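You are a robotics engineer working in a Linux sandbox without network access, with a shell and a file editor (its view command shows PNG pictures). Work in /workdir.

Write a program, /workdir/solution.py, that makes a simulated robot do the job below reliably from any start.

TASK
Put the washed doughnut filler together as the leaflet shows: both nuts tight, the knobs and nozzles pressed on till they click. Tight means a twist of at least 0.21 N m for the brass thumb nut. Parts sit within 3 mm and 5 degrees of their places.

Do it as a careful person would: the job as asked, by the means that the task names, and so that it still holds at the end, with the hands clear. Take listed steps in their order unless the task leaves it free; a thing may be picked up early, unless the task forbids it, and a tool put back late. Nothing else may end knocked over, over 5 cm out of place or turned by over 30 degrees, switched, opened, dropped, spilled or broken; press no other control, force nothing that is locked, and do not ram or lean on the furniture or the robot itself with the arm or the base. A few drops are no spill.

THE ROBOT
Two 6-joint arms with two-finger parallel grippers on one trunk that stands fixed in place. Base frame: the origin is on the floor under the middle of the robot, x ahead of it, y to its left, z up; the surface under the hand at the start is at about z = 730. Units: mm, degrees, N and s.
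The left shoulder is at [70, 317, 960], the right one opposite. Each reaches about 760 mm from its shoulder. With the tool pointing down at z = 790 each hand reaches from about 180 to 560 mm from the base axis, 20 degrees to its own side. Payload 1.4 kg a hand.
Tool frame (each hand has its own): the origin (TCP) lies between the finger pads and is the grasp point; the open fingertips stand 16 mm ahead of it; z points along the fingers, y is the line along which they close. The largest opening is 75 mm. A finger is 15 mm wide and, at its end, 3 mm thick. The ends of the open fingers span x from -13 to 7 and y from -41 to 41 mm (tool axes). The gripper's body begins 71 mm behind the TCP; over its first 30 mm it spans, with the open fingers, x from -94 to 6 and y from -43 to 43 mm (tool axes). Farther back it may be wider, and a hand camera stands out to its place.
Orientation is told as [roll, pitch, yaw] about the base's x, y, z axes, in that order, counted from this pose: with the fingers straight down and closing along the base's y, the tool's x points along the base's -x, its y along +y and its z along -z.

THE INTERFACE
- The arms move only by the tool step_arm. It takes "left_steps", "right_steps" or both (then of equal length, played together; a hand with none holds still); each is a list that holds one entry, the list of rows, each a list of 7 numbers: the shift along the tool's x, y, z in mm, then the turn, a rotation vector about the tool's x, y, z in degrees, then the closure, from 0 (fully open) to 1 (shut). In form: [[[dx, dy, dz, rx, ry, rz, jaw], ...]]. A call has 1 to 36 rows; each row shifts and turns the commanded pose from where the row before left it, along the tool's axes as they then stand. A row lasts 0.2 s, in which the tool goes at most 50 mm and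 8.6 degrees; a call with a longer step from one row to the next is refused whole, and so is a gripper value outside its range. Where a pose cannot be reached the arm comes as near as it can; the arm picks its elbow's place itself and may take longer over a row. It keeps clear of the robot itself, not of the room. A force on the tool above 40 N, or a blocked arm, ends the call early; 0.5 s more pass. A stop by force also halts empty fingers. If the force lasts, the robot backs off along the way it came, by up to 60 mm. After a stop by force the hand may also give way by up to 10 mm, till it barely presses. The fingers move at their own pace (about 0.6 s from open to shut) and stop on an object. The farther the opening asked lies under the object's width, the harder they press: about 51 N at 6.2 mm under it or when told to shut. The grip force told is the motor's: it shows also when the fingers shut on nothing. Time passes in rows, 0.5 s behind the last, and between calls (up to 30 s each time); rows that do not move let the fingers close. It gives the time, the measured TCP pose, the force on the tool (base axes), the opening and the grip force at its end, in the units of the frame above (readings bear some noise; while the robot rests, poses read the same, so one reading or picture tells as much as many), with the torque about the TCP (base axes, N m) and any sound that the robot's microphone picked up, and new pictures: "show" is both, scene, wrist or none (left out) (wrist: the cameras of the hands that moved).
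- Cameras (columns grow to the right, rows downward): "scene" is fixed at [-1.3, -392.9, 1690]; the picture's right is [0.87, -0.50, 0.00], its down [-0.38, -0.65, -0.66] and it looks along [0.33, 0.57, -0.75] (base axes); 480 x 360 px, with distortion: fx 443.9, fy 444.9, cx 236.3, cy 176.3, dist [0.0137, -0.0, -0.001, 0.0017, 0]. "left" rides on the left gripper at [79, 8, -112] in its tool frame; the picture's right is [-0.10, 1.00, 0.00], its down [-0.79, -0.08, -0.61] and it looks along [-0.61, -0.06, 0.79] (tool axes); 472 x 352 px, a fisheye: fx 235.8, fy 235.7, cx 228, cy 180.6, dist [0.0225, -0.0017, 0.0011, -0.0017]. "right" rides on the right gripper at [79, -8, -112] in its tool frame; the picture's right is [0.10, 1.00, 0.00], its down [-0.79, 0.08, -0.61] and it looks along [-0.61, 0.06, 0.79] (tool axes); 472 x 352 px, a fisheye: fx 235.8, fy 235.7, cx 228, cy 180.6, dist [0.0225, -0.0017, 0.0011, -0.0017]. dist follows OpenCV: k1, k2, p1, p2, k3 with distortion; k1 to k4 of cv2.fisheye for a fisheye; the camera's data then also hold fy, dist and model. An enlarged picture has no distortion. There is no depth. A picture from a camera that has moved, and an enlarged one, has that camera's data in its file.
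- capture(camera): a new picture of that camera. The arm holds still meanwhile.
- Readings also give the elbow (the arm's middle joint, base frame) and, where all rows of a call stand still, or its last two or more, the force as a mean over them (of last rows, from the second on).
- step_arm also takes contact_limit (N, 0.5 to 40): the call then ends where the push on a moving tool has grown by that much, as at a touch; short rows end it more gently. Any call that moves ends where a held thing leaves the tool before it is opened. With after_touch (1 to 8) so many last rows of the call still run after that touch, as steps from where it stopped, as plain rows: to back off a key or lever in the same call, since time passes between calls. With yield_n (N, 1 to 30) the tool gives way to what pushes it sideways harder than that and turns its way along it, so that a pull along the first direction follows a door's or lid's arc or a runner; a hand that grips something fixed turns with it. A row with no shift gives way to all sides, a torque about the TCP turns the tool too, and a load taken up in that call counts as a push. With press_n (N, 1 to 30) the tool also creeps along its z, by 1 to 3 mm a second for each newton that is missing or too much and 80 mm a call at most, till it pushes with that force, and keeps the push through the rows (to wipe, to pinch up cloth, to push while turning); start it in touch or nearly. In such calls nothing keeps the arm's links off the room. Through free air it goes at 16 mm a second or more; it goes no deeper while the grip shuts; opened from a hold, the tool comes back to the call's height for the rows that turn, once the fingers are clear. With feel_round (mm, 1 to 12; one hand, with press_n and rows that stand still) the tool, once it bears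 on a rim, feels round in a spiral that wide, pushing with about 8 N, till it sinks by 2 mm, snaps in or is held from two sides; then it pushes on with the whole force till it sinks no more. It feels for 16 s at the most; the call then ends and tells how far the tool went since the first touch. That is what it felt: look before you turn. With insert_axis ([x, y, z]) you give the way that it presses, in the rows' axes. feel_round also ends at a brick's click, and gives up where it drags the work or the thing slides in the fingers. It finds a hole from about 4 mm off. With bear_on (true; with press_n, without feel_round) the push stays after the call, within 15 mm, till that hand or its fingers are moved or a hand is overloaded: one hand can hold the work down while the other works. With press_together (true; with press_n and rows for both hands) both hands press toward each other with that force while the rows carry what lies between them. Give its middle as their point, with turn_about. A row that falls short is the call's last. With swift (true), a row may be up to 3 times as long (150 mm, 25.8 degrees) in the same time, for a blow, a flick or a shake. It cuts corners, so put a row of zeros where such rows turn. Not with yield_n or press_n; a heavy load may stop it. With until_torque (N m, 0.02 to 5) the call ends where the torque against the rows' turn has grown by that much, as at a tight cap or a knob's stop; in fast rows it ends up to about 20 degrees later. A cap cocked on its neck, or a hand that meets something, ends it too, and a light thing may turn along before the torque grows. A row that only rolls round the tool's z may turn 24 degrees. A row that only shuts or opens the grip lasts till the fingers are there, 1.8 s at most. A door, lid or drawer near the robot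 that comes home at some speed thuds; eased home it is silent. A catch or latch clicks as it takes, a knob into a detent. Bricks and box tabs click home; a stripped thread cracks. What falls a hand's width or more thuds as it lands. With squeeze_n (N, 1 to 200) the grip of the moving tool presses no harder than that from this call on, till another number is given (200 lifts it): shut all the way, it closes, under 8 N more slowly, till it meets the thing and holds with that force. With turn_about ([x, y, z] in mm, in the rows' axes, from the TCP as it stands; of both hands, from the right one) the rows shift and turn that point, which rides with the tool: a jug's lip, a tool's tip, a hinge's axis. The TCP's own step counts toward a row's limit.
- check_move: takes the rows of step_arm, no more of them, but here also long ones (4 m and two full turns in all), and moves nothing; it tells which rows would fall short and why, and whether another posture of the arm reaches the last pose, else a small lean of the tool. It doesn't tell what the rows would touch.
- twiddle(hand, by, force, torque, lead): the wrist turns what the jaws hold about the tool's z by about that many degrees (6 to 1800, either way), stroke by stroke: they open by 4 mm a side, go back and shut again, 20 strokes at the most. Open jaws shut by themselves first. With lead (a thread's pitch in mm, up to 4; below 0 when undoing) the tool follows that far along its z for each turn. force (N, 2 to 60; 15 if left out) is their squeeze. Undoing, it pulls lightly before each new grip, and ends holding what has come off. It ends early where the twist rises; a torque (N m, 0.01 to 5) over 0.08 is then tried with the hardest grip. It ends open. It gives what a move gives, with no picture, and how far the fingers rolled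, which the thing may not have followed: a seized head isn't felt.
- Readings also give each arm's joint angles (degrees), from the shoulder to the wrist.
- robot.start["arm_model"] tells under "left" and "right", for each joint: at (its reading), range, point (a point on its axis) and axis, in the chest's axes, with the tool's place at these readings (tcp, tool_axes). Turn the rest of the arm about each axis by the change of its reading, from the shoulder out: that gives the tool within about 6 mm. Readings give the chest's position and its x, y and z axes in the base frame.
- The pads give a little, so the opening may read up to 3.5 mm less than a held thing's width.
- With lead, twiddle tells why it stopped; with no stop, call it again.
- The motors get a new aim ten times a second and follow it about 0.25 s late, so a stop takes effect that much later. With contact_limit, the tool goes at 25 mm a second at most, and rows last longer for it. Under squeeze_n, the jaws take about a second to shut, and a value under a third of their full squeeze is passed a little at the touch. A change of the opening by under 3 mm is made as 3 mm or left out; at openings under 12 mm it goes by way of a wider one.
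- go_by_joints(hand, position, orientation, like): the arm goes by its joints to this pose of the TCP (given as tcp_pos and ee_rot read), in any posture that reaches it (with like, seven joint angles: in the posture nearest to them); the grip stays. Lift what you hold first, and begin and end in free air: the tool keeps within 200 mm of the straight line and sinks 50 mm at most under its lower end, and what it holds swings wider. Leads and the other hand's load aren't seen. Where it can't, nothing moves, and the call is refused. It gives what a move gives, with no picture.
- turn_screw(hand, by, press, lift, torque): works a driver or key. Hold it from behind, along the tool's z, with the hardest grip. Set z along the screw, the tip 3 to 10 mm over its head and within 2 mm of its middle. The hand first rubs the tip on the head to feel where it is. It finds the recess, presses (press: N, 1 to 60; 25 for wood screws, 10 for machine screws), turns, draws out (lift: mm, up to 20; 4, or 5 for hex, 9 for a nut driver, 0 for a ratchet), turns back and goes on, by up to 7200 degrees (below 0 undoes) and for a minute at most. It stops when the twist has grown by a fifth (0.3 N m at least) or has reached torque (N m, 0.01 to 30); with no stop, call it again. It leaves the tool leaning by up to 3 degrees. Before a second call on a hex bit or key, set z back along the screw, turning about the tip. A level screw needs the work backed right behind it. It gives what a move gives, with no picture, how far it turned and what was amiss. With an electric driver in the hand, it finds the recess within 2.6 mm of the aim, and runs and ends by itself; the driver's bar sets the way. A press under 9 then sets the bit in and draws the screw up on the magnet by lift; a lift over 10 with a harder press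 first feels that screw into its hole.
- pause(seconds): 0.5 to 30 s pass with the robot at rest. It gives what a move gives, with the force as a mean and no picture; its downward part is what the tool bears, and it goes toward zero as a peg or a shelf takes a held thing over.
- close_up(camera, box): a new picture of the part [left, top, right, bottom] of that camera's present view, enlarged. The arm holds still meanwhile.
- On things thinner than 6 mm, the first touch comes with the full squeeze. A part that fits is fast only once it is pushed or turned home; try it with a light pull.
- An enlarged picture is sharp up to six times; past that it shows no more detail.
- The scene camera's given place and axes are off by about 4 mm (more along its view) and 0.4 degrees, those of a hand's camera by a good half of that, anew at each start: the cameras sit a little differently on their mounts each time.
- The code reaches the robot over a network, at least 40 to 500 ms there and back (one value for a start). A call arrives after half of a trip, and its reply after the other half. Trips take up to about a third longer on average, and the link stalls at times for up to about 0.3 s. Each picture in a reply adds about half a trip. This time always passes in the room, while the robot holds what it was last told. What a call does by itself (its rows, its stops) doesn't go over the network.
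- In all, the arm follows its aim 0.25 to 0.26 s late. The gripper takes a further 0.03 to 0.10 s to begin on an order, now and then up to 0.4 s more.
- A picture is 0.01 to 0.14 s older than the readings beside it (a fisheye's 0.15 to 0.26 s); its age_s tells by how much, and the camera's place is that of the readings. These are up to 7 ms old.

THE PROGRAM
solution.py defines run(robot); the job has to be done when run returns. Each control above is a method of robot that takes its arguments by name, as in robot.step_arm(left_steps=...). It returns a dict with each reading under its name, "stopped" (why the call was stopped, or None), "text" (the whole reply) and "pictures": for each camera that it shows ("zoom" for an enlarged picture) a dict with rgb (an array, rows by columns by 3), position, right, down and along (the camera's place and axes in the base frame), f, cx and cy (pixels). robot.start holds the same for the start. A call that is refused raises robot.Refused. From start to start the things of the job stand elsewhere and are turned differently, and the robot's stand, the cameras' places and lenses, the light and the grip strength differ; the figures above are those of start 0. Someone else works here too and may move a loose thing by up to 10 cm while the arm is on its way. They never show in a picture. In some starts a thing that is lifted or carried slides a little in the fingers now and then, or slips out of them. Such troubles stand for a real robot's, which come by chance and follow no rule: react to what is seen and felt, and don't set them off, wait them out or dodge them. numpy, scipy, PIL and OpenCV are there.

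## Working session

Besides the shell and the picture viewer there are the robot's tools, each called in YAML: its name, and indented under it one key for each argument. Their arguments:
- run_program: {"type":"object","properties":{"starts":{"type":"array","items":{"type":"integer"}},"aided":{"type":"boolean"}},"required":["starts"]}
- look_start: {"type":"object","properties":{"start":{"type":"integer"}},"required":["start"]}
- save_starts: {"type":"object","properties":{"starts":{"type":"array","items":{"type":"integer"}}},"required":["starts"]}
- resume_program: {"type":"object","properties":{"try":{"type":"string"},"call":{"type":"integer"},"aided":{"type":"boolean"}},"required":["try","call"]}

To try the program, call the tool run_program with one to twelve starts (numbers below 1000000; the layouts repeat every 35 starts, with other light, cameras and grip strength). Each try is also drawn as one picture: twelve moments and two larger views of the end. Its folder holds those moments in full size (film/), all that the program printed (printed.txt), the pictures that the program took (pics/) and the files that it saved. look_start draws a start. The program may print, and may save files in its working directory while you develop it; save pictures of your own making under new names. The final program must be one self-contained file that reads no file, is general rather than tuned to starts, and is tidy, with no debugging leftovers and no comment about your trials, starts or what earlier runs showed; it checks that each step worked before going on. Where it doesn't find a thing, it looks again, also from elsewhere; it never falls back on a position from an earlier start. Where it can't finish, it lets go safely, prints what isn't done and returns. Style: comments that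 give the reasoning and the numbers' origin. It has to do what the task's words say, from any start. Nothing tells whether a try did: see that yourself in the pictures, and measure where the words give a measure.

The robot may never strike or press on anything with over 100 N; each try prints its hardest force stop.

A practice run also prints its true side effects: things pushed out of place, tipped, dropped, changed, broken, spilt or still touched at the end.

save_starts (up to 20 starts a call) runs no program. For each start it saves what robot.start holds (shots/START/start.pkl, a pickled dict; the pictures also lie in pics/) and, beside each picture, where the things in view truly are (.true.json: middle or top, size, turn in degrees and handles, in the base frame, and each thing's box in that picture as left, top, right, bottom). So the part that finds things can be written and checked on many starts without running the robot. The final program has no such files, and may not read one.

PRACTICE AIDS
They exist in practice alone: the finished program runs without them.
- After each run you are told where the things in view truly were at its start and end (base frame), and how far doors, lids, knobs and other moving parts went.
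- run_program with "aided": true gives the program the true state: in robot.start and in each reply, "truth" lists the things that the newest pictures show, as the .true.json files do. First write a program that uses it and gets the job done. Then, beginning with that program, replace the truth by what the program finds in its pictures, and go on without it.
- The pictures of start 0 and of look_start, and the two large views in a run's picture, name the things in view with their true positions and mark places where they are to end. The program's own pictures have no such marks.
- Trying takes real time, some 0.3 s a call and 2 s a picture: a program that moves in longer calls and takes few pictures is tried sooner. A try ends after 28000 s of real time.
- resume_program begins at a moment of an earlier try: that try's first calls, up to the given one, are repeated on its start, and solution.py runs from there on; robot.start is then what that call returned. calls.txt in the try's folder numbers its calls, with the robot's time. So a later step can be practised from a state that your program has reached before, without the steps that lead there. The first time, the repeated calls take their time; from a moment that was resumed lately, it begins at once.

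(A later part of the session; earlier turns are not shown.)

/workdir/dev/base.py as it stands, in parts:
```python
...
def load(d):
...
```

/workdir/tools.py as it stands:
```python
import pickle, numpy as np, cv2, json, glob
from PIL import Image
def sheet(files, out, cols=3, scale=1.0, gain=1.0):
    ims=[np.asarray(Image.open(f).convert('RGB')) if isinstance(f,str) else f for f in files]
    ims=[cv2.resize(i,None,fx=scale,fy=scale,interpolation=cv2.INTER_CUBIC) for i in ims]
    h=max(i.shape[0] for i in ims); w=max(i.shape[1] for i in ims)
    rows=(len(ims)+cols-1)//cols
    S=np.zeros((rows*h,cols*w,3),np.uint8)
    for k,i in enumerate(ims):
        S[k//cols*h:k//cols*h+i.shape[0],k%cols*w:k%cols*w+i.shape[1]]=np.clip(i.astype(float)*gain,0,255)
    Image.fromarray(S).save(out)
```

```bash
cd /workdir; cat src/g_search.py dev/load.py tmp/t3.py; cat dev/base.py
```

```text
# ---------------------------------------------------------------------------------------------
# Finding things: outlines are tried all over the bench, and the best few are fitted.
# ---------------------------------------------------------------------------------------------
def visible_outline(group, eye, most):
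    """Up to `most` edge samples that a group of (shape, pose) shows to the eye."""
    points, tangents = (np.concatenate(a) for a in zip(*[shape.outline(pose, eye) for shape, pose in group]))
    seen = np.flatnonzero(in_sight([s for shape, pose in group for s in shape.solids_at(pose)], points, eye))
    seen = seen[np.linspace(0, len(seen) - 1, min(most, len(seen))).astype(int)]
    return points[seen], tangents[seen]


def peaks(scores, places, count, apart):
    """The indices of the best scores whose places are at least `apart` from each other."""
    scores, found = scores.copy(), []
    while len(found) < count and len(scores) and scores.max() > 0:
        found.append(np.argmax(scores))
        scores[norm(places - places[found[-1]]) < apart] = 0
    return found


def find_fixture(scene, view, frames, xs, ys):
    """Look for the body, a tray (with what it holds) or the leaflet, within these ranges."""
    places = lattice(np.arange(*xs, 6), np.arange(*ys, 6), [BENCH])
    places = places[view.shows(places)]
    if not len(places):
        return False
    middle, yaws, votes = places.mean(0), np.arange(-24, 25, 4), []
    for yaw in yaws:
        frames[0].local = shift(middle) @ turn(Z, yaw)
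        outline = visible_outline([(f.shape, f.pose) for f in frames], view.eye, 160)
        votes.append(view.votes(*outline, places - middle, 3)[0] / 160)
    votes, before, results = np.array(votes), scene.save(), []
    for i in peaks(votes.max(0) - 0.2, places, 3, 12):
        pose = shift(places[i]) @ turn(Z, yaws[votes[:, i].argmax()])
        scene.reset(frames[0], None, pose, (30, 30, 0.2, 0.05, 0.05, 6))
        tally = scene.fit(scene.things + frames, [view], 8, 4)
        matched, expected = sum(tally[f] for f in frames)
        # A true match finds about half of its edges, a false one under a third.
        if matched > 0.37 * expected and expected > 0.3 * sum(len(f.shape.edges) for f in frames):
            results.append((matched, scene.save()))
        scene.restore(before)
        view.pose = view.camera.pose
    if results:
        scene.restore(max(results, key=lambda result: result[0])[1])
        scene.things += frames
    return bool(results)


def floor_at(solids, places):
    """The height of what a part would rest on at these places: the highest level top."""
    floor = np.full(len(places), BENCH)
    for frame, half, is_round in solids:
        if not is_round and frame[2, 2] > 0.99 and half[2] < 100:
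            over = (np.abs((places - place_of(frame)) @ frame[:3, :2]) < half[:2]).all(1)
            floor[over] = np.maximum(floor[over], frame[2, 3] + half[2])
    return floor


def attitudes_of(kind):
    """The ways a part may lie, as (turn, whether it leans on something)."""
    ways = []
    for rest in kind.rests:
        upright = kind.is_round and abs(rest[2, 2]) > 0.5
        ways += [(turn(Z, yaw) @ rest, False) for yaw in ([0] if upright else np.arange(0, 180, 15))]
    if kind.is_round and kind is not BALL:
        ways += [(turn(Z, yaw) @ turn(Y, tilt), True)
                 for tilt, step in ((25, 45), (63, 24)) for yaw in range(0, 360, step)]
    return ways


def guesses(kind, views, solids, places):
    """For each place, the level and the leaning pose that the views support best, with scores."""
    floor = floor_at(solids, places)
    middles = np.column_stack([places[:, :2], floor + kind.size.min() / 2 + 0.3 * np.ptp(kind.size)])
    room = gap(solids, middles, 12)
    seen = np.array([(room > 0.3 * kind.size.min()) & view.shows(middles) & (norm(middles - view.eye) < 620)
                     for view in views])
    for row, view in zip(seen, views):
        row[row] = in_sight(solids, middles[row], view.eye)
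    tints, busy = (np.sum(seen * values, 0) / np.maximum(seen.sum(0), 1) for values in (
        [view.tint(middles, kind.colour) for view in views], [view.busy(middles) for view in views]))
    wanted = (tints > (0.15 if (kind.colour == GREY).all() else 0.35)) & (busy > 0.04)
    scores, poses = np.zeros((2, len(places))), shift([places, places])
    tiles = (places[:, :2] // 80) @ [1000, 1]
    for tile in np.unique(tiles[wanted]):
        cells = np.flatnonzero(wanted & (tiles == tile))
        middle = middles[cells].mean(0)
        merit = [row[cells].mean() / norm(view.eye - middle) ** 2 for row, view in zip(seen, views)]
        chosen = [i for i in np.argsort(merit)[-4:] if merit[i]]
        for attitude, leans in attitudes_of(kind):
            spots = np.column_stack([places[cells, :2], floor[cells] + kind.height(attitude)])
            if leans:   # its low end is then on the bench
                spots[:, 2] = BENCH + kind.height(attitude)
            total = np.zeros((2, len(cells)))
            for i in chosen:
                outline = visible_outline([(kind.shape, shift(middle) @ attitude)], views[i].eye, 40)
                total += views[i].votes(*outline, spots - middle, 2) * seen[i, cells]
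            score, row = total[0] / (total[1] + 20), int(leans)
            better = score > scores[row, cells]
            scores[row, cells[better]], poses[row, cells[better]] = score[better], shift(spots[better]) @ attitude
    return scores, poses


def likeness(part, views, solids, tally):
    """How well a fitted part is borne out, from 0 to 1: by its edges, and by its colour."""
    points = apply(part.pose, part.kind.shape.skin)
    tints = [view.tint(points[view.shows(points) & in_sight(solids, points, view.eye)], part.kind.colour)
             for view in views]
    tints = np.concatenate(tints + [[0.0]])
    return tally[0] / (tally[1] + 10) * min(1, 0.2 + 1.5 * tints.mean())


LEVEL, LEANING = (3, 3, 1, 1, 1, 8), (4, 4, 4, 10, 10, 10)    # doubts about a guess


def settle(scene, part, pose, doubt, views):
    """Fit a part from a guess at how it lies. Gives its likeness."""
    solids, middle = scene.solids([part]), place_of(pose)
    views = sorted((view for view in views if view.shows(middle)),
                   key=lambda view: norm(view.eye - middle) + 300 * (not in_sight(solids, middle, view.eye)))[:5]
    scene.reset(part, None, pose, doubt)
    return likeness(part, views, solids, scene.fit([part], views, 6, 3)[part])


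def find_part(scene, part, views, places, tries):
    """Where such a part may lie, as (likeness, pose, doubt), the likeliest first."""
    scores, poses = guesses(part.kind, views, scene.solids([part]), places)
    apart, found = 0.7 * part.kind.size.min(), []
    for i in peaks(scores.max(0) - 0.1, places, tries, apart):
        near = np.flatnonzero(norm(places - places[i]) < apart)
        for row, doubt, credit in (0, LEVEL, 1), (1, LEANING, 0.85):   # a free fit flatters
            j = near[scores[row, near].argmax()]
            if scores[row, j] > 0.6 * scores[:, i].max():
                for pose in [poses[row, j], poses[row, j] @ turn(X, 180)][:len(part.kind.rests)]:
                    found.append((credit * settle(scene, part, pose, doubt, views), part.pose, doubt))
    return sorted(found, key=lambda item: -item[0])


import os; os.environ['OMP_NUM_THREADS']='1'; os.environ['OPENBLAS_NUM_THREADS']='1'
import sys,glob,pickle,time; sys.path[:0]=['/workdir/dev','/workdir']
import numpy as np, cv2
from base import load as loadlog
from tools import sheet
np.set_printoptions(precision=2,suppress=True,linewidth=200)
PV={}; PD={}
def P(v,k): PD[k]=v; return PV.get(k,v)
for f in sorted(glob.glob('/workdir/src/*.py')): exec(compile(open(f).read(),f,'exec'))
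def overlay(view,scene,things,sc=2,im=None,col=(0,255,0)):
    if im is None:
        im=cv2.resize(view.image,None,fx=sc,fy=sc,interpolation=cv2.INTER_CUBIC); m=cv2.resize(view.clear,None,fx=sc,fy=sc,interpolation=0)==0; im[m]=im[m]*.7+[0,0,30]
    if not things: return im
    sol=scene.solids(things)+[s for t in things for s in t.shape.solids_at(t.pose)]
    for t,m in zip(things,scene.samples(view,things,sol)):
        if not m.any(): continue
        p,tg=(a[m] for a in t.shape.outline(t.pose,view.eye)); u,al,ac=view.lines(p,tg)
        for a,b in zip(u,al):
            q=(a+.5)*sc-.5; cv2.line(im,tuple(np.round((q-1.2*b)*16).astype(int)),tuple(np.round((q+1.2*b)*16).astype(int)),col,1,cv2.LINE_AA,4)
    return im
class Fake:
    def __init__(s,start): s.start=start
import sys,json; sys.path.insert(0,'dev')
from load import *
ims=[]
for run in sys.argv[2:]:
    s=int(run.split('start')[1]); L=loadlog('runs/'+run); sc=Scene(); arm=Arm(Fake(L[0][2]),sc,'left'); t0=time.process_time()
    fx=[]
    for shape,holds,xs,ys in ((BODY,[],(280,540),(120,380)),(DEEP_TRAY,DEEP_TRAY_HOLDS,(180,480),(400,640)),(FLAT_TRAY,FLAT_TRAY_HOLDS,(240,560),(-200,80)),(LEAFLET,[],(540,800),(80,420))):
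        f=sc.add(None,np.eye(4),[0]*6,shape); fx.append(([f]+[sc.add(f,l,(.7,.7,.3,.5,.5,.5),k.shape) for k,l in holds],xs,ys))
    missing=list(fx); views=[]; when=[]
    for i,(n,k,r) in enumerate(L):
        if n!='step_arm' or 'left' not in r['pictures'] or r['left_tcp_pos'][2]<900 or len(views)>=14: continue
        arm.read(r); pic=r['pictures']['left']
        if not views:
            v=View(pic,arm.camera,arm.blinds(True)); sc.fit(arm.fingers,[v],8,10,sc.first_guess(arm.fingers,v))
        v=View(pic,arm.camera,arm.blinds()); th=[t for t in sc.things if t.shape is not LEAFLET]
        if th: sc.fit(th,[v],6,4,sc.first_guess(th,v))
        for f in list(missing):
            if (f is not fx[3] or len(missing)==1) and find_fixture(sc,v,*f): missing.remove(f); when.append(len(views))
        if fx[0] not in missing and not any(t.shape is ROOM for t in sc.things): room=sc.add(fx[0][0][0],np.eye(4),(5,1,.3,0,0,.7),ROOM); sc.things.append(room)
        v.pose=v.camera.pose; views.append(sc.kept(v,sc.things) if sc.things else v.kept([]))
    B=fx[0][0][0]
    print(run,when,place_of(room.local)[0].round(1),turn_of(room.local)[2].round(1),round(v.grain,1),place_of(inverse(B.pose)@fx[3][0][0].pose).round(),round(time.process_time()-t0,1))
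    places=apply(B.pose,lattice(np.arange(-215,290,4),np.arange(-330,500,4),[0])); parts=[]
    tr=json.load(open(f'shots/{s}/pics/000_scene.true.json'))['things']
    for kind,n in ((BALL,3),(NUT,2),(BARREL,3)):
        t0=time.process_time(); part=sc.add(None,np.eye(4),[0]*6,kind.shape); part.kind=kind
        F=find_part(sc,part,views[1:],places,n+5); keep=[]
        for x in F:
            if all(norm(place_of(x[1])-place_of(y[1]))>kind.size.min()*.8 for y in keep): keep.append(x)
        print('  ',kind.name,round(time.process_time()-t0,1),' '.join('%.2f%s(%d,%d,%d;%d)'%(x[0],'L'*(x[2] is LEANING),*(place_of(x[1])-[0,0,730]),angle(x[1][:3,2],Z)) for x in keep[:n+(2 if kind is BARREL else 1)]))
        for x in keep[:n]: parts.append(Frame(None,x[1],None,kind.shape)); sc.things.append(parts[-1])
    sol=sc.solids(parts)
    for p in parts[3:]:
        c=place_of(p.pose); v=min([v for v in views if v.shows(c)],key=lambda v:norm(v.eye-c)+300*(not in_sight(sol,c[None],v.eye)[0])); u=(v.project(c)*4).astype(int)
        im=np.pad(overlay(v,sc,[p],4),((120,120),(120,120),(0,0))); ims.append(im[u[1]:u[1]+240,u[0]:u[0]+240])
sheet(ims,sys.argv[1],cols=5,gain=1.2)
import numpy as np, pickle, cv2, time
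from scipy.spatial.transform import Rotation as Rot
R0=np.diag([-1.,1,-1])
def rx(a): return Rot.from_euler('x',a,degrees=True).as_matrix()
def ry(a): return Rot.from_euler('y',a,degrees=True).as_matrix()
def rz(a): return Rot.from_euler('z',a,degrees=True).as_matrix()
def T(R=np.eye(3),p=(0,0,0)):
    M=np.eye(4); M[:3,:3]=R; M[:3,3]=p; return M
def inv(M): return T(M[:3,:3].T,-M[:3,:3].T@M[:3,3])
def rpose(r,h='left'):
    return T(Rot.from_euler('xyz',r[h+'_ee_rot'],degrees=True).as_matrix()@R0,r[h+'_tcp_pos'])
LO=np.array([-148,-88,2,-88,2,-118.]); HI=np.array([173,118,175,88,178,118.])
def fk(q):
    M=T(rz(-q[0]),(60,300,960))@T(ry(q[1]),(20,0,0))@T(ry(q[2]-90),(0,0,264))@T(ry(q[3]-90),(245,0,60))@T(rx(q[4]-90),(0,0,-74))@T(rz(q[5]))@T(R0,(-44,0,-166.3))
    return M
def ik(M):
    W=M[:3,3]+M[:3,:3]@[-44,0,-166.3]-[60,300,960]
    az=np.degrees(np.arctan2(W[1],W[0]))
    a,b,c=Rot.from_matrix(rz(-az)@M[:3,:3]@R0).as_euler('YXZ',degrees=True)
    r=np.hypot(W[0],W[1])-20+74*np.sin(np.radians(a)); z=W[2]+74*np.cos(np.radians(a))
    L=np.hypot(245,60); d=np.hypot(r,z)
    cs=(d*d-264**2-L*L)/(2*264*L)
    if abs(cs)>1: return None
    e=np.arccos(cs)
    q2=np.degrees(np.arctan2(r,z)-np.arctan2(L*np.sin(e),264+L*np.cos(e)))
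    q3=np.degrees(e+np.arctan2(60,245))
    return np.array([-az,q2,q3,a+180-q2-q3,b+90,c])
def ok(M,m=2):
    q=ik(M)
    return q is not None and (q>LO+m).all() and (q<HI-m).all() and q[2]>25
def tool(p,yaw=0,tilt=0,roll=0):
    return T(rz(yaw)@ry(-tilt)@rx(roll)@R0,p)
def rows(A,B,jaw,step=40,turn=7,n=None):
    rv=Rot.from_matrix(A[:3,:3].T@B[:3,:3]).as_rotvec()
    d=B[:3,3]-A[:3,3]
    n=n or max(1,int(np.ceil(max(np.linalg.norm(d)/step,np.degrees(np.linalg.norm(rv))/turn))))
    out=[]
    for i in range(n):
        R=A[:3,:3]@Rot.from_rotvec(rv*i/n).as_matrix()
        out.append([*map(float,R.T@d/n),*map(float,np.degrees(rv)/n),float(jaw)])
    return out
class Log:
    def __init__(s,robot):
        s.r=robot; s.f=open('log.pkl','wb'); s.start=robot.start; s.Refused=robot.Refused; s.dump('start',{},robot.start)
    def dump(s,n,k,r):
        r=dict(r); r['pictures']={c:{**p,'rgb':cv2.imencode('.png',p['rgb'])[1]} for c,p in r.get('pictures',{}).items()}
        pickle.dump((n,k,r),s.f); s.f.flush()
    def __getattr__(s,n):
        def f(**k):
            r=getattr(s.r,n)(**k); s.dump(n,k,r); return r
        return f
def load(d):
    out=[]
    with open(d+'/log.pkl','rb') as f:
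        while True:
            try: n,k,r=pickle.load(f)
            except Exception: break
            for p in r['pictures'].values(): p['rgb']=cv2.imdecode(p['rgb'],1)
            out.append((n,k,r))
    return out
class Cam:
    def __init__(s,p):
        s.rgb=p['rgb']; s.T=T(np.array([p['right'],p['down'],p['along']]).T,p['position'])
        u,_,v=np.linalg.svd(s.T[:3,:3]); s.T[:3,:3]=u@v
        s.f=np.array([p['f'],p.get('fy',p['f'])]); s.c=np.array([p['cx'],p['cy']]); s.model=p.get('model'); s.d=p.get('dist')
    def proj(s,P):
        X=(np.asarray(P,float)-s.T[:3,3])@s.T[:3,:3]
        if s.model=='fisheye':
            r=np.hypot(X[...,0],X[...,1])+1e-9; t=np.arctan2(r,X[...,2]); t2=t*t; k=s.d
            x=X[...,:2]*(t*(1+t2*(k[0]+t2*(k[1]+t2*(k[2]+t2*k[3]))))/r)[...,None]
        else:
            x=X[...,:2]/np.maximum(X[...,2:],1e-3)
            if s.model=='radial':
                k=s.d; r2=(x*x).sum(-1); a,b=x[...,0],x[...,1]; g=1+k[0]*r2+k[1]*r2*r2
                x=np.stack([a*g+2*k[2]*a*b+k[3]*(r2+2*a*a),b*g+k[2]*(r2+2*b*b)+2*k[3]*a*b],-1)
        return x*s.f+s.c
def ortho(cams,F,z,xr,yr,res):
    xs=np.arange(xr[1],xr[0],-res); ys=np.arange(yr[1],yr[0],-res)
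    X,Y=np.meshgrid(xs,ys,indexing='ij'); P=np.stack([X,Y,X*0+z],-1)@F[:3,:3].T+F[:3,3]
    out=np.zeros(X.shape+(3,),np.uint8)
    for c in cams:
        uv=c.proj(P).astype(np.float32); h,w=c.rgb.shape[:2]
        m=(uv[...,0]>=0)&(uv[...,0]<=w-1)&(uv[...,1]>=0)&(uv[...,1]<=h-1)
        if m.any(): out[m]=cv2.remap(c.rgb,uv[...,0],uv[...,1],cv2.INTER_LINEAR)[m]
    return out
def grid(im,xr,yr,res,step=20):
    im=im.copy()
    for x in range(int(np.ceil(xr[0]/step))*step,int(xr[1]),step):
        v=int(round((xr[1]-x)/res)); im[v:v+1,::4]=(255,255,0); cv2.putText(im,str(x),(0,v),0,.4,(0,255,0),1)
    for y in range(int(np.ceil(yr[0]/step))*step,int(yr[1]),step):
        u=int(round((yr[1]-y)/res)); im[::4,u:u+1]=(255,255,0); cv2.putText(im,str(y),(u,10),0,.4,(0,255,0),1)
    return im
```

View /workdir/start0/pics/000_scene.png

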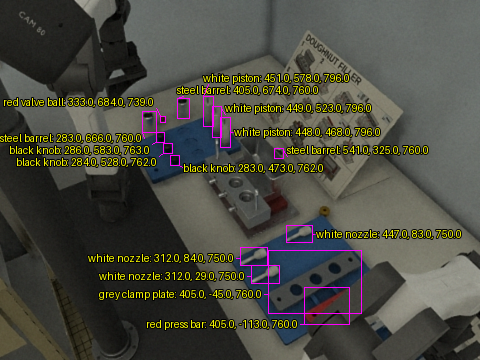

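```bash
cd /workdir; cat solution.py; ls runs shots/0 shots/0/pics; python -c "
import json
d=json.load(open('shots/0/pics/000_scene.true.json'))
print(d.keys())
for t in d['things']: print(json.dumps(t)[:400])
"
```

```text
import sys; sys.path.insert(0,'/workdir/dev')
from base import *
def run(robot):
    robot=Log(robot)
    cur=rpose(robot.start); rc=rpose(robot.start,'right')
    def go(M,jaw=0,show='wrist',still=2):
        nonlocal cur
        if not ok(M,0): print('no',M[:3,3],ik(M)); return False
        r=robot.step_arm(left_steps=[rows(cur,M,jaw)+[[0]*6+[jaw]]*still],show=show); cur=M
        if r['stopped']: print(r['stopped'])
        return r
    def pol(az,r,z,tilt,dyaw=0): return tool((60+r*np.cos(np.radians(az)),300+r*np.sin(np.radians(az)),z),az+dyaw,tilt)
    for a in [(0,320,990,0),(30,320,990,0),(60,320,990,0),(65,250,960,-10),(45,420,980,20),(20,440,980,20),(-5,440,980,20),(-25,440,980,20),(-45,440,980,20),(-50,320,990,0),(-25,320,990,0),(-10,230,950,-15),(-30,400,940,0,70),(30,400,940,0,-70)]:
        go(pol(*a))
    go(pol(-5,215,800,0),show='none') if 0 else None
    go(pol(-5,250,990,0),show='none')
    go(pol(-5,250,880,-10),show='none')
    robot.step_arm(right_steps=[rows(rc,tool((330,-300,930),0,0),0)])
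    for jaw in (0,.35,.7):
        robot.step_arm(left_steps=[[[0]*6+[jaw]]*5],right_steps=[[[0]*6+[jaw]]*5],show='wrist')
        for h in ('left','right'): robot.close_up(camera=h,box=[138,140,318,320])
runs:
002_start1
003_start0
005_start0
005_start14
005_start7
005_start9
006_start0
006_start10
006_start13
006_start3
006_start5
006_start7
007_start16
007_start51
008_start3
009_start1
009_start11
009_start12
009_start16
009_start2
009_start4
009_start7
009_start8

shots/0:
pics
start.pkl

shots/0/pics:
000_left.json
000_left.png
000_left.true.json
000_right.json
000_right.png
000_right.true.json
000_scene.json
000_scene.png
000_scene.true.json
dict_keys(['time_s', 'things'])
{"name": "red valve ball", "centre": [333.0, 684.0, 739.0], "size": [19.0, 19.0, 19.0], "yaw": 103.0, "tilt": 0, "foot_top_z": [730.0, 749.0], "box": [160, 116, 165, 122]}
{"name": "steel barrel", "centre": [405.0, 674.0, 760.0], "size": [36.0, 36.0, 60.0], "yaw": 5.0, "tilt": 0, "foot_top_z": [730.0, 790.0], "box": [177, 98, 189, 118]}
{"name": "white piston", "centre": [451.0, 578.0, 796.0], "size": [27.0, 27.0, 119.0], "yaw": -92.0, "tilt": 0, "foot_top_z": [736.0, 855.0], "box": [203, 96, 213, 126]}
{"name": "steel barrel", "centre": [541.0, 325.0, 760.0], "size": [36.0, 36.0, 60.0], "yaw": 101.0, "tilt": 0, "foot_top_z": [730.0, 790.0], "box": [274, 148, 283, 158]}
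{"name": "white piston", "centre": [449.0, 523.0, 796.0], "size": [27.0, 27.0, 119.0], "yaw": -92.0, "tilt": 0, "foot_top_z": [736.0, 855.0], "box": [212, 106, 221, 137]}
{"name": "red valve ball", "centre": [497.0, 623.0, 739.0], "size": [19.0, 19.0, 19.0], "yaw": -59.0, "tilt": 0, "foot_top_z": [730.0, 749.0]}
{"name": "steel barrel", "centre": [283.0, 666.0, 760.0], "size": [36.0, 36.0, 60.0], "yaw": 23.0, "tilt": 0, "foot_top_z": [730.0, 790.0], "box": [142, 111, 156, 132]}
{"name": "white piston", "centre": [448.0, 468.0, 796.0], "size": [27.0, 27.0, 119.0], "yaw": -92.0, "tilt": 0, "foot_top_z": [736.0, 855.0], "box": [220, 117, 230, 147]}
{"name": "grey clamp plate", "centre": [405.0, -45.0, 760.0], "size": [236.0, 50.0, 12.0], "yaw": 0.0, "tilt": 0, "foot_top_z": [754.0, 766.0], "box": [268, 250, 361, 313]}
{"name": "red press bar", "centre": [405.0, -113.0, 760.0], "size": [150.0, 26.0, 12.0], "yaw": 0.0, "tilt": 0, "foot_top_z": [754.0, 766.0], "box": [304, 287, 349, 324]}
{"name": "black knob", "centre": [286.0, 583.0, 763.0], "size": [24.0, 24.0, 25.0], "yaw": -92.0, "tilt": 0, "foot_top_z": [750.0, 775.0], "box": [156, 132, 164, 142]}
{"name": "white nozzle", "centre": [312.0, 29.0, 750.0], "size": [22.0, 22.0, 70.0], "yaw": -90.0, "tilt": 90, "foot_top_z": [739.0, 761.0], "box": [251, 265, 279, 283]}
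{"name": "black knob", "centre": [284.0, 528.0, 762.0], "size": [24.0, 24.0, 25.0], "yaw": -92.0, "tilt": 0, "foot_top_z": [750.0, 775.0], "box": [163, 143, 172, 153]}
{"name": "white nozzle", "centre": [312.0, 84.0, 750.0], "size": [22.0, 22.0, 70.0], "yaw": -90.0, "tilt": 90, "foot_top_z": [739.0, 761.0], "box": [240, 247, 267, 265]}
{"name": "black knob", "centre": [283.0, 473.0, 762.0], "size": [24.0, 24.0, 25.0], "yaw": -92.0, "tilt": 0, "foot_top_z": [750.0, 775.0], "box": [170, 155, 179, 165]}
{"name": "white nozzle", "centre": [447.0, 83.0, 750.0], "size": [22.0, 22.0, 70.0], "yaw": -90.0, "tilt": 90, "foot_top_z": [739.0, 761.0], "box": [286, 225, 312, 242]}
```

```bash
cd /workdir; cat > tmp/k.py <<'E'
import json,glob
for s in range(20):
    seen={}
    for d in (s,s+35):
      for f in glob.glob(f'shots/{d}/pics/*.true.json'):
        for t in json.load(open(f))['things']:
            seen[(t['name'],tuple(round(c/8) for c in t['centre']))]=t
    o=[]
    for k,t in sorted(seen.items()):
        n=t['name']; c=t['centre']
        if 'ball' in n: o.append('b(%d,%d,%d)'%(c[0],c[1],c[2]-730))
        elif 'barrel' in n: o.append('B(%d,%d,%d;%d)'%(c[0],c[1],c[2]-730,t['tilt']))
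        elif 'nut' in n: o.append('N(%d,%d,%d;%d)'%(c[0],c[1],c[2]-730,t['tilt']))
        elif 'plate' in n: o.append('P(%d,%d;%d)'%(c[0],c[1],t['yaw']))
        elif 'body' in n or 'filler' in n: o.append('F(%d,%d;%d)'%(c[0],c[1],t['yaw']))
    print(s,' '.join(o))
E
python tmp/k.py; ls runs/009_start1 runs/009_start1/film; cat runs/009_start1/calls.txt | head -5
```

```text
0 P(405,-45;0) b(333,684,9) b(489,669,9) b(497,623,9) B(283,666,30;0) B(405,674,30;0) B(541,325,30;0)
1 P(388,-16;-2) b(310,324,9) b(467,643,9) b(586,562,9) B(308,380,17;90) B(553,672,30;0) B(617,417,30;0)
2 P(397,-56;-11) b(415,649,9) b(561,358,9) b(580,451,9) B(291,282,30;0) B(303,421,30;0) B(604,551,30;0)
3 P(422,-72;-5) b(289,347,9) b(385,658,9) b(664,591,9) B(282,601,30;0) B(413,385,30;0) B(544,683,30;0)
4 P(372,-106;8) b(304,204,9) b(324,617,9) b(497,622,9) B(232,350,30;0) B(540,481,30;0) B(557,354,30;0)
5 P(396,-67;-5) b(252,505,9) b(272,668,9) b(306,320,9) B(383,429,31;53) B(431,663,30;0) B(541,656,30;0)
6 P(482,-37;12) b(247,464,9) b(307,415,9) b(374,347,9) B(260,313,30;0) B(334,253,30;0) B(591,494,30;0)
7 P(419,-81;-1) b(249,396,9) b(320,211,9) b(360,233,9) B(347,302,30;0) B(610,168,30;0) B(665,452,18;90)
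8 P(341,-108;-1) b(181,515,9) b(219,338,9) b(351,617,9) B(176,563,30;0) B(287,239,30;0) B(536,360,30;0)
9 P(465,-35;-1) b(284,280,9) b(348,436,9) b(488,439,9) B(288,371,30;0) B(336,306,30;0) B(612,451,30;0)
10 P(323,-38;-5) b(259,257,9) b(358,683,9) b(557,521,9) B(270,168,30;0) B(424,411,36;21) B(483,443,30;0)
11 P(375,-91;4) b(229,413,9) b(301,110,9) b(613,484,9) B(266,592,30;0) B(286,328,30;0) B(575,234,30;0)
12 P(484,-58;7) b(265,383,9) b(519,427,9) b(563,634,9) B(323,442,30;0) B(367,662,30;0) B(386,496,46;0)
13 P(402,-13;0) b(258,352,9) b(577,500,9) B(273,415,30;0) B(437,427,30;56) B(516,651,30;0)
14 P(394,-77;-1) b(229,278,9) b(233,565,9) b(616,538,9) B(355,408,30;0) B(476,666,30;0) B(599,419,30;0)
15 P(417,-73;0) b(271,245,9) b(292,638,9) b(603,408,9) B(237,619,30;0) B(279,307,30;0) B(593,335,30;0)
16 P(433,-44;-11) b(273,184,9) b(390,421,9) b(582,499,9) B(240,364,30;0) B(376,647,30;0) B(612,336,30;0)
17 P(482,-56;4) b(240,404,9) b(392,685,9) b(588,529,9) B(224,654,30;0) B(233,548,30;0) B(611,317,30;0)
18 P(441,-48;12) b(222,330,9) b(284,361,9) b(607,418,9) B(252,615,30;0) B(357,389,30;0) B(388,654,30;0)
19 P(386,-74;0) b(331,247,9) b(361,329,9) B(250,563,30;0) B(303,665,30;0) B(411,679,30;0)
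runs/009_start1:
calls.txt
film
film.png
log.pkl
pics
printed.txt
solution.py

runs/009_start1/film:
00_0s.png
01_6s.png
02_6s.png
03_12s.png
04_18s.png
05_24s.png
06_24s.png
07_30s.png
08_35s.png
09_42s.png
10_42s.png
11_42s.png
1 1.8 s step_arm
2 3.9 s step_arm
3 6.0 s step_arm
4 7.8 s step_arm
5 10.1 s step_arm
```

```bash
cd /workdir; python - <<'E'
import sys; sys.path.insert(0,'dev')
from base import *
L=load('runs/009_start1')
for n,k,r in L[-4:]:
    print(n,k if n!='step_arm' else '', {a:b for a,b in r.items() if a not in('pictures','text')} if n=='step_arm' else list(r))
    for c,p in r['pictures'].items(): print('  ',c,{a:b for a,b in p.items() if a!='rgb'})
print(L[-3][2]['text'])
E
```

```text
close_up {'camera': 'right', 'box': [138, 140, 318, 320]} ['stopped', 'text', '2.21 times; it has an f, cx and cy of its own', 'pictures']
   zoom {'position': array([ 251.1, -308. , 1041.1]), 'right': array([-0.0935,  0.9956, -0.0039]), 'down': array([0.7873, 0.0764, 0.6118]), 'along': array([ 0.6094,  0.0542, -0.791 ]), 'f': 520.0, 'cx': 235.8, 'cy': 100.5, 'age_s': 0.212}
step_arm  {'stopped': None, 'time_s': 41.9, 'left_tcp_pos': [309.6, 277.7, 882.8], 'left_ee_rot': [-0.2, 10.2, -5.2], 'left_contact_force': [0.4, -0.8, 0.7], 'left_mean force': [0.36, 0.17, 0.34], 'left_wrist_torque': [-0.02, 0.04, 0.02], 'left_grip_width': 23.0, 'left_finger_force': 0.0, 'left_joint angles': [5.0, 18.6, 0.0, 108.2, 63.4, 89.8, -0.2], 'left_elbow': [163.9, 291.1, 1209.6], 'right_tcp_pos': [330.6, -301.4, 928.9], 'right_ee_rot': [-0.3, 0.0, -0.1], 'right_contact_force': [0.5, 0.5, 0.2], 'right_mean force': [0.13, -0.32, -0.29], 'right_wrist_torque': [0.01, 0.0, -0.01], 'right_grip_width': 23.0, 'right_finger_force': 0.1, 'right_joint angles': [-0.1, 10.3, 0.0, 104.9, 64.7, 90.3,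 0.0], 'right_elbow': [127.0, -300.0, 1219.9], "left joints allow a turn about the tool's z of": [120.0, -120.0], "right joints allow a turn about the tool's z of": [120.0, -120.0], 'chest position': [-0.1, -0.0, 960.0], 'chest axes': [[1.0, 0.0, 0.0], [0.0, 1.0, 0.0], [0.0, 0.0, 1.0]]}
   right {'position': array([ 251.1, -307.9, 1041.2]), 'right': array([-0.0937,  0.9956, -0.004 ]), 'down': array([0.7874, 0.0766, 0.6117]), 'along': array([ 0.6093,  0.0542, -0.7911]), 'f': 235.8, 'cx': 228.0, 'cy': 180.6, 'fy': 235.7, 'dist': array([ 0.0225, -0.0017,  0.0011, -0.0017]), 'model': 'fisheye', 'age_s': 0.207}
   left {'position': array([ 252.5,  291.7, 1007.4]), 'right': array([ 0.1875,  0.9821, -0.0197]), 'down': array([ 0.8722, -0.1573,  0.4631]), 'along': array([ 0.4517, -0.1041, -0.8861]), 'f': 235.8, 'cx': 228.0, 'cy': 180.6, 'fy': 235.7, 'dist': array([ 0.0225, -0.0017,  0.0011, -0.0017]), 'model': 'fisheye', 'age_s': 0.211}
close_up {'camera': 'left', 'box': [138, 140, 318, 320]} ['stopped', 'text', '2.21 times; it has an f, cx and cy of its own', 'pictures']
   zoom {'position': array([ 252.5,  291.7, 1007.4]), 'right': array([ 0.1875,  0.9821, -0.0197]), 'down': array([ 0.8722, -0.1573,  0.4631]), 'along': array([ 0.4517, -0.1041, -0.8861]), 'f': 520.0, 'cx': 235.8, 'cy': 100.5, 'age_s': 0.223}
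close_up {'camera': 'right', 'box': [138, 140, 318, 320]} ['stopped', 'text', '2.21 times; it has an f, cx and cy of its own', 'pictures']
   zoom {'position': array([ 251.1, -307.9, 1041.2]), 'right': array([-0.0937,  0.9956, -0.004 ]), 'down': array([0.7874, 0.0766, 0.6117]), 'along': array([ 0.6093,  0.0542, -0.7911]), 'f': 520.0, 'cx': 235.8, 'cy': 100.5, 'age_s': 0.2}
time_s: 41.9
left_tcp_pos: [309.6, 277.7, 882.8]
left_ee_rot: [-0.2, 10.2, -5.2]
left_contact_force: [0.4, -0.8, 0.7]
left_mean force: [0.36, 0.17, 0.34]
left_wrist_torque: [-0.02, 0.04, 0.02]
left_grip_width: 23.0
left_finger_force: 0.0
left_joint angles: [5.0, 18.6, 0.0, 108.2, 63.4, 89.8, -0.2]
left_elbow: [163.9, 291.1, 1209.6]
right_tcp_pos: [330.6, -301.4, 928.9]
right_ee_rot: [-0.3, 0.0, -0.1]
right_contact_force: [0.5, 0.5, 0.2]
right_mean force: [0.13, -0.32, -0.29]
right_wrist_torque: [0.01, 0.0, -0.01]
right_grip_width: 23.0
right_finger_force: 0.1
right_joint angles: [-0.1, 10.3, 0.0, 104.9, 64.7, 90.3, 0.0]
right_elbow: [127.0, -300.0, 1219.9]
left joints allow a turn about the tool's z of: [120.0, -120.0]
right joints allow a turn about the tool's z of: [120.0, -120.0]
chest position: [-0.1, -0.0, 960.0]
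chest axes: [[1.0, 0.0, 0.0], [0.0, 1.0, 0.0], [0.0, 0.0, 1.0]]
```

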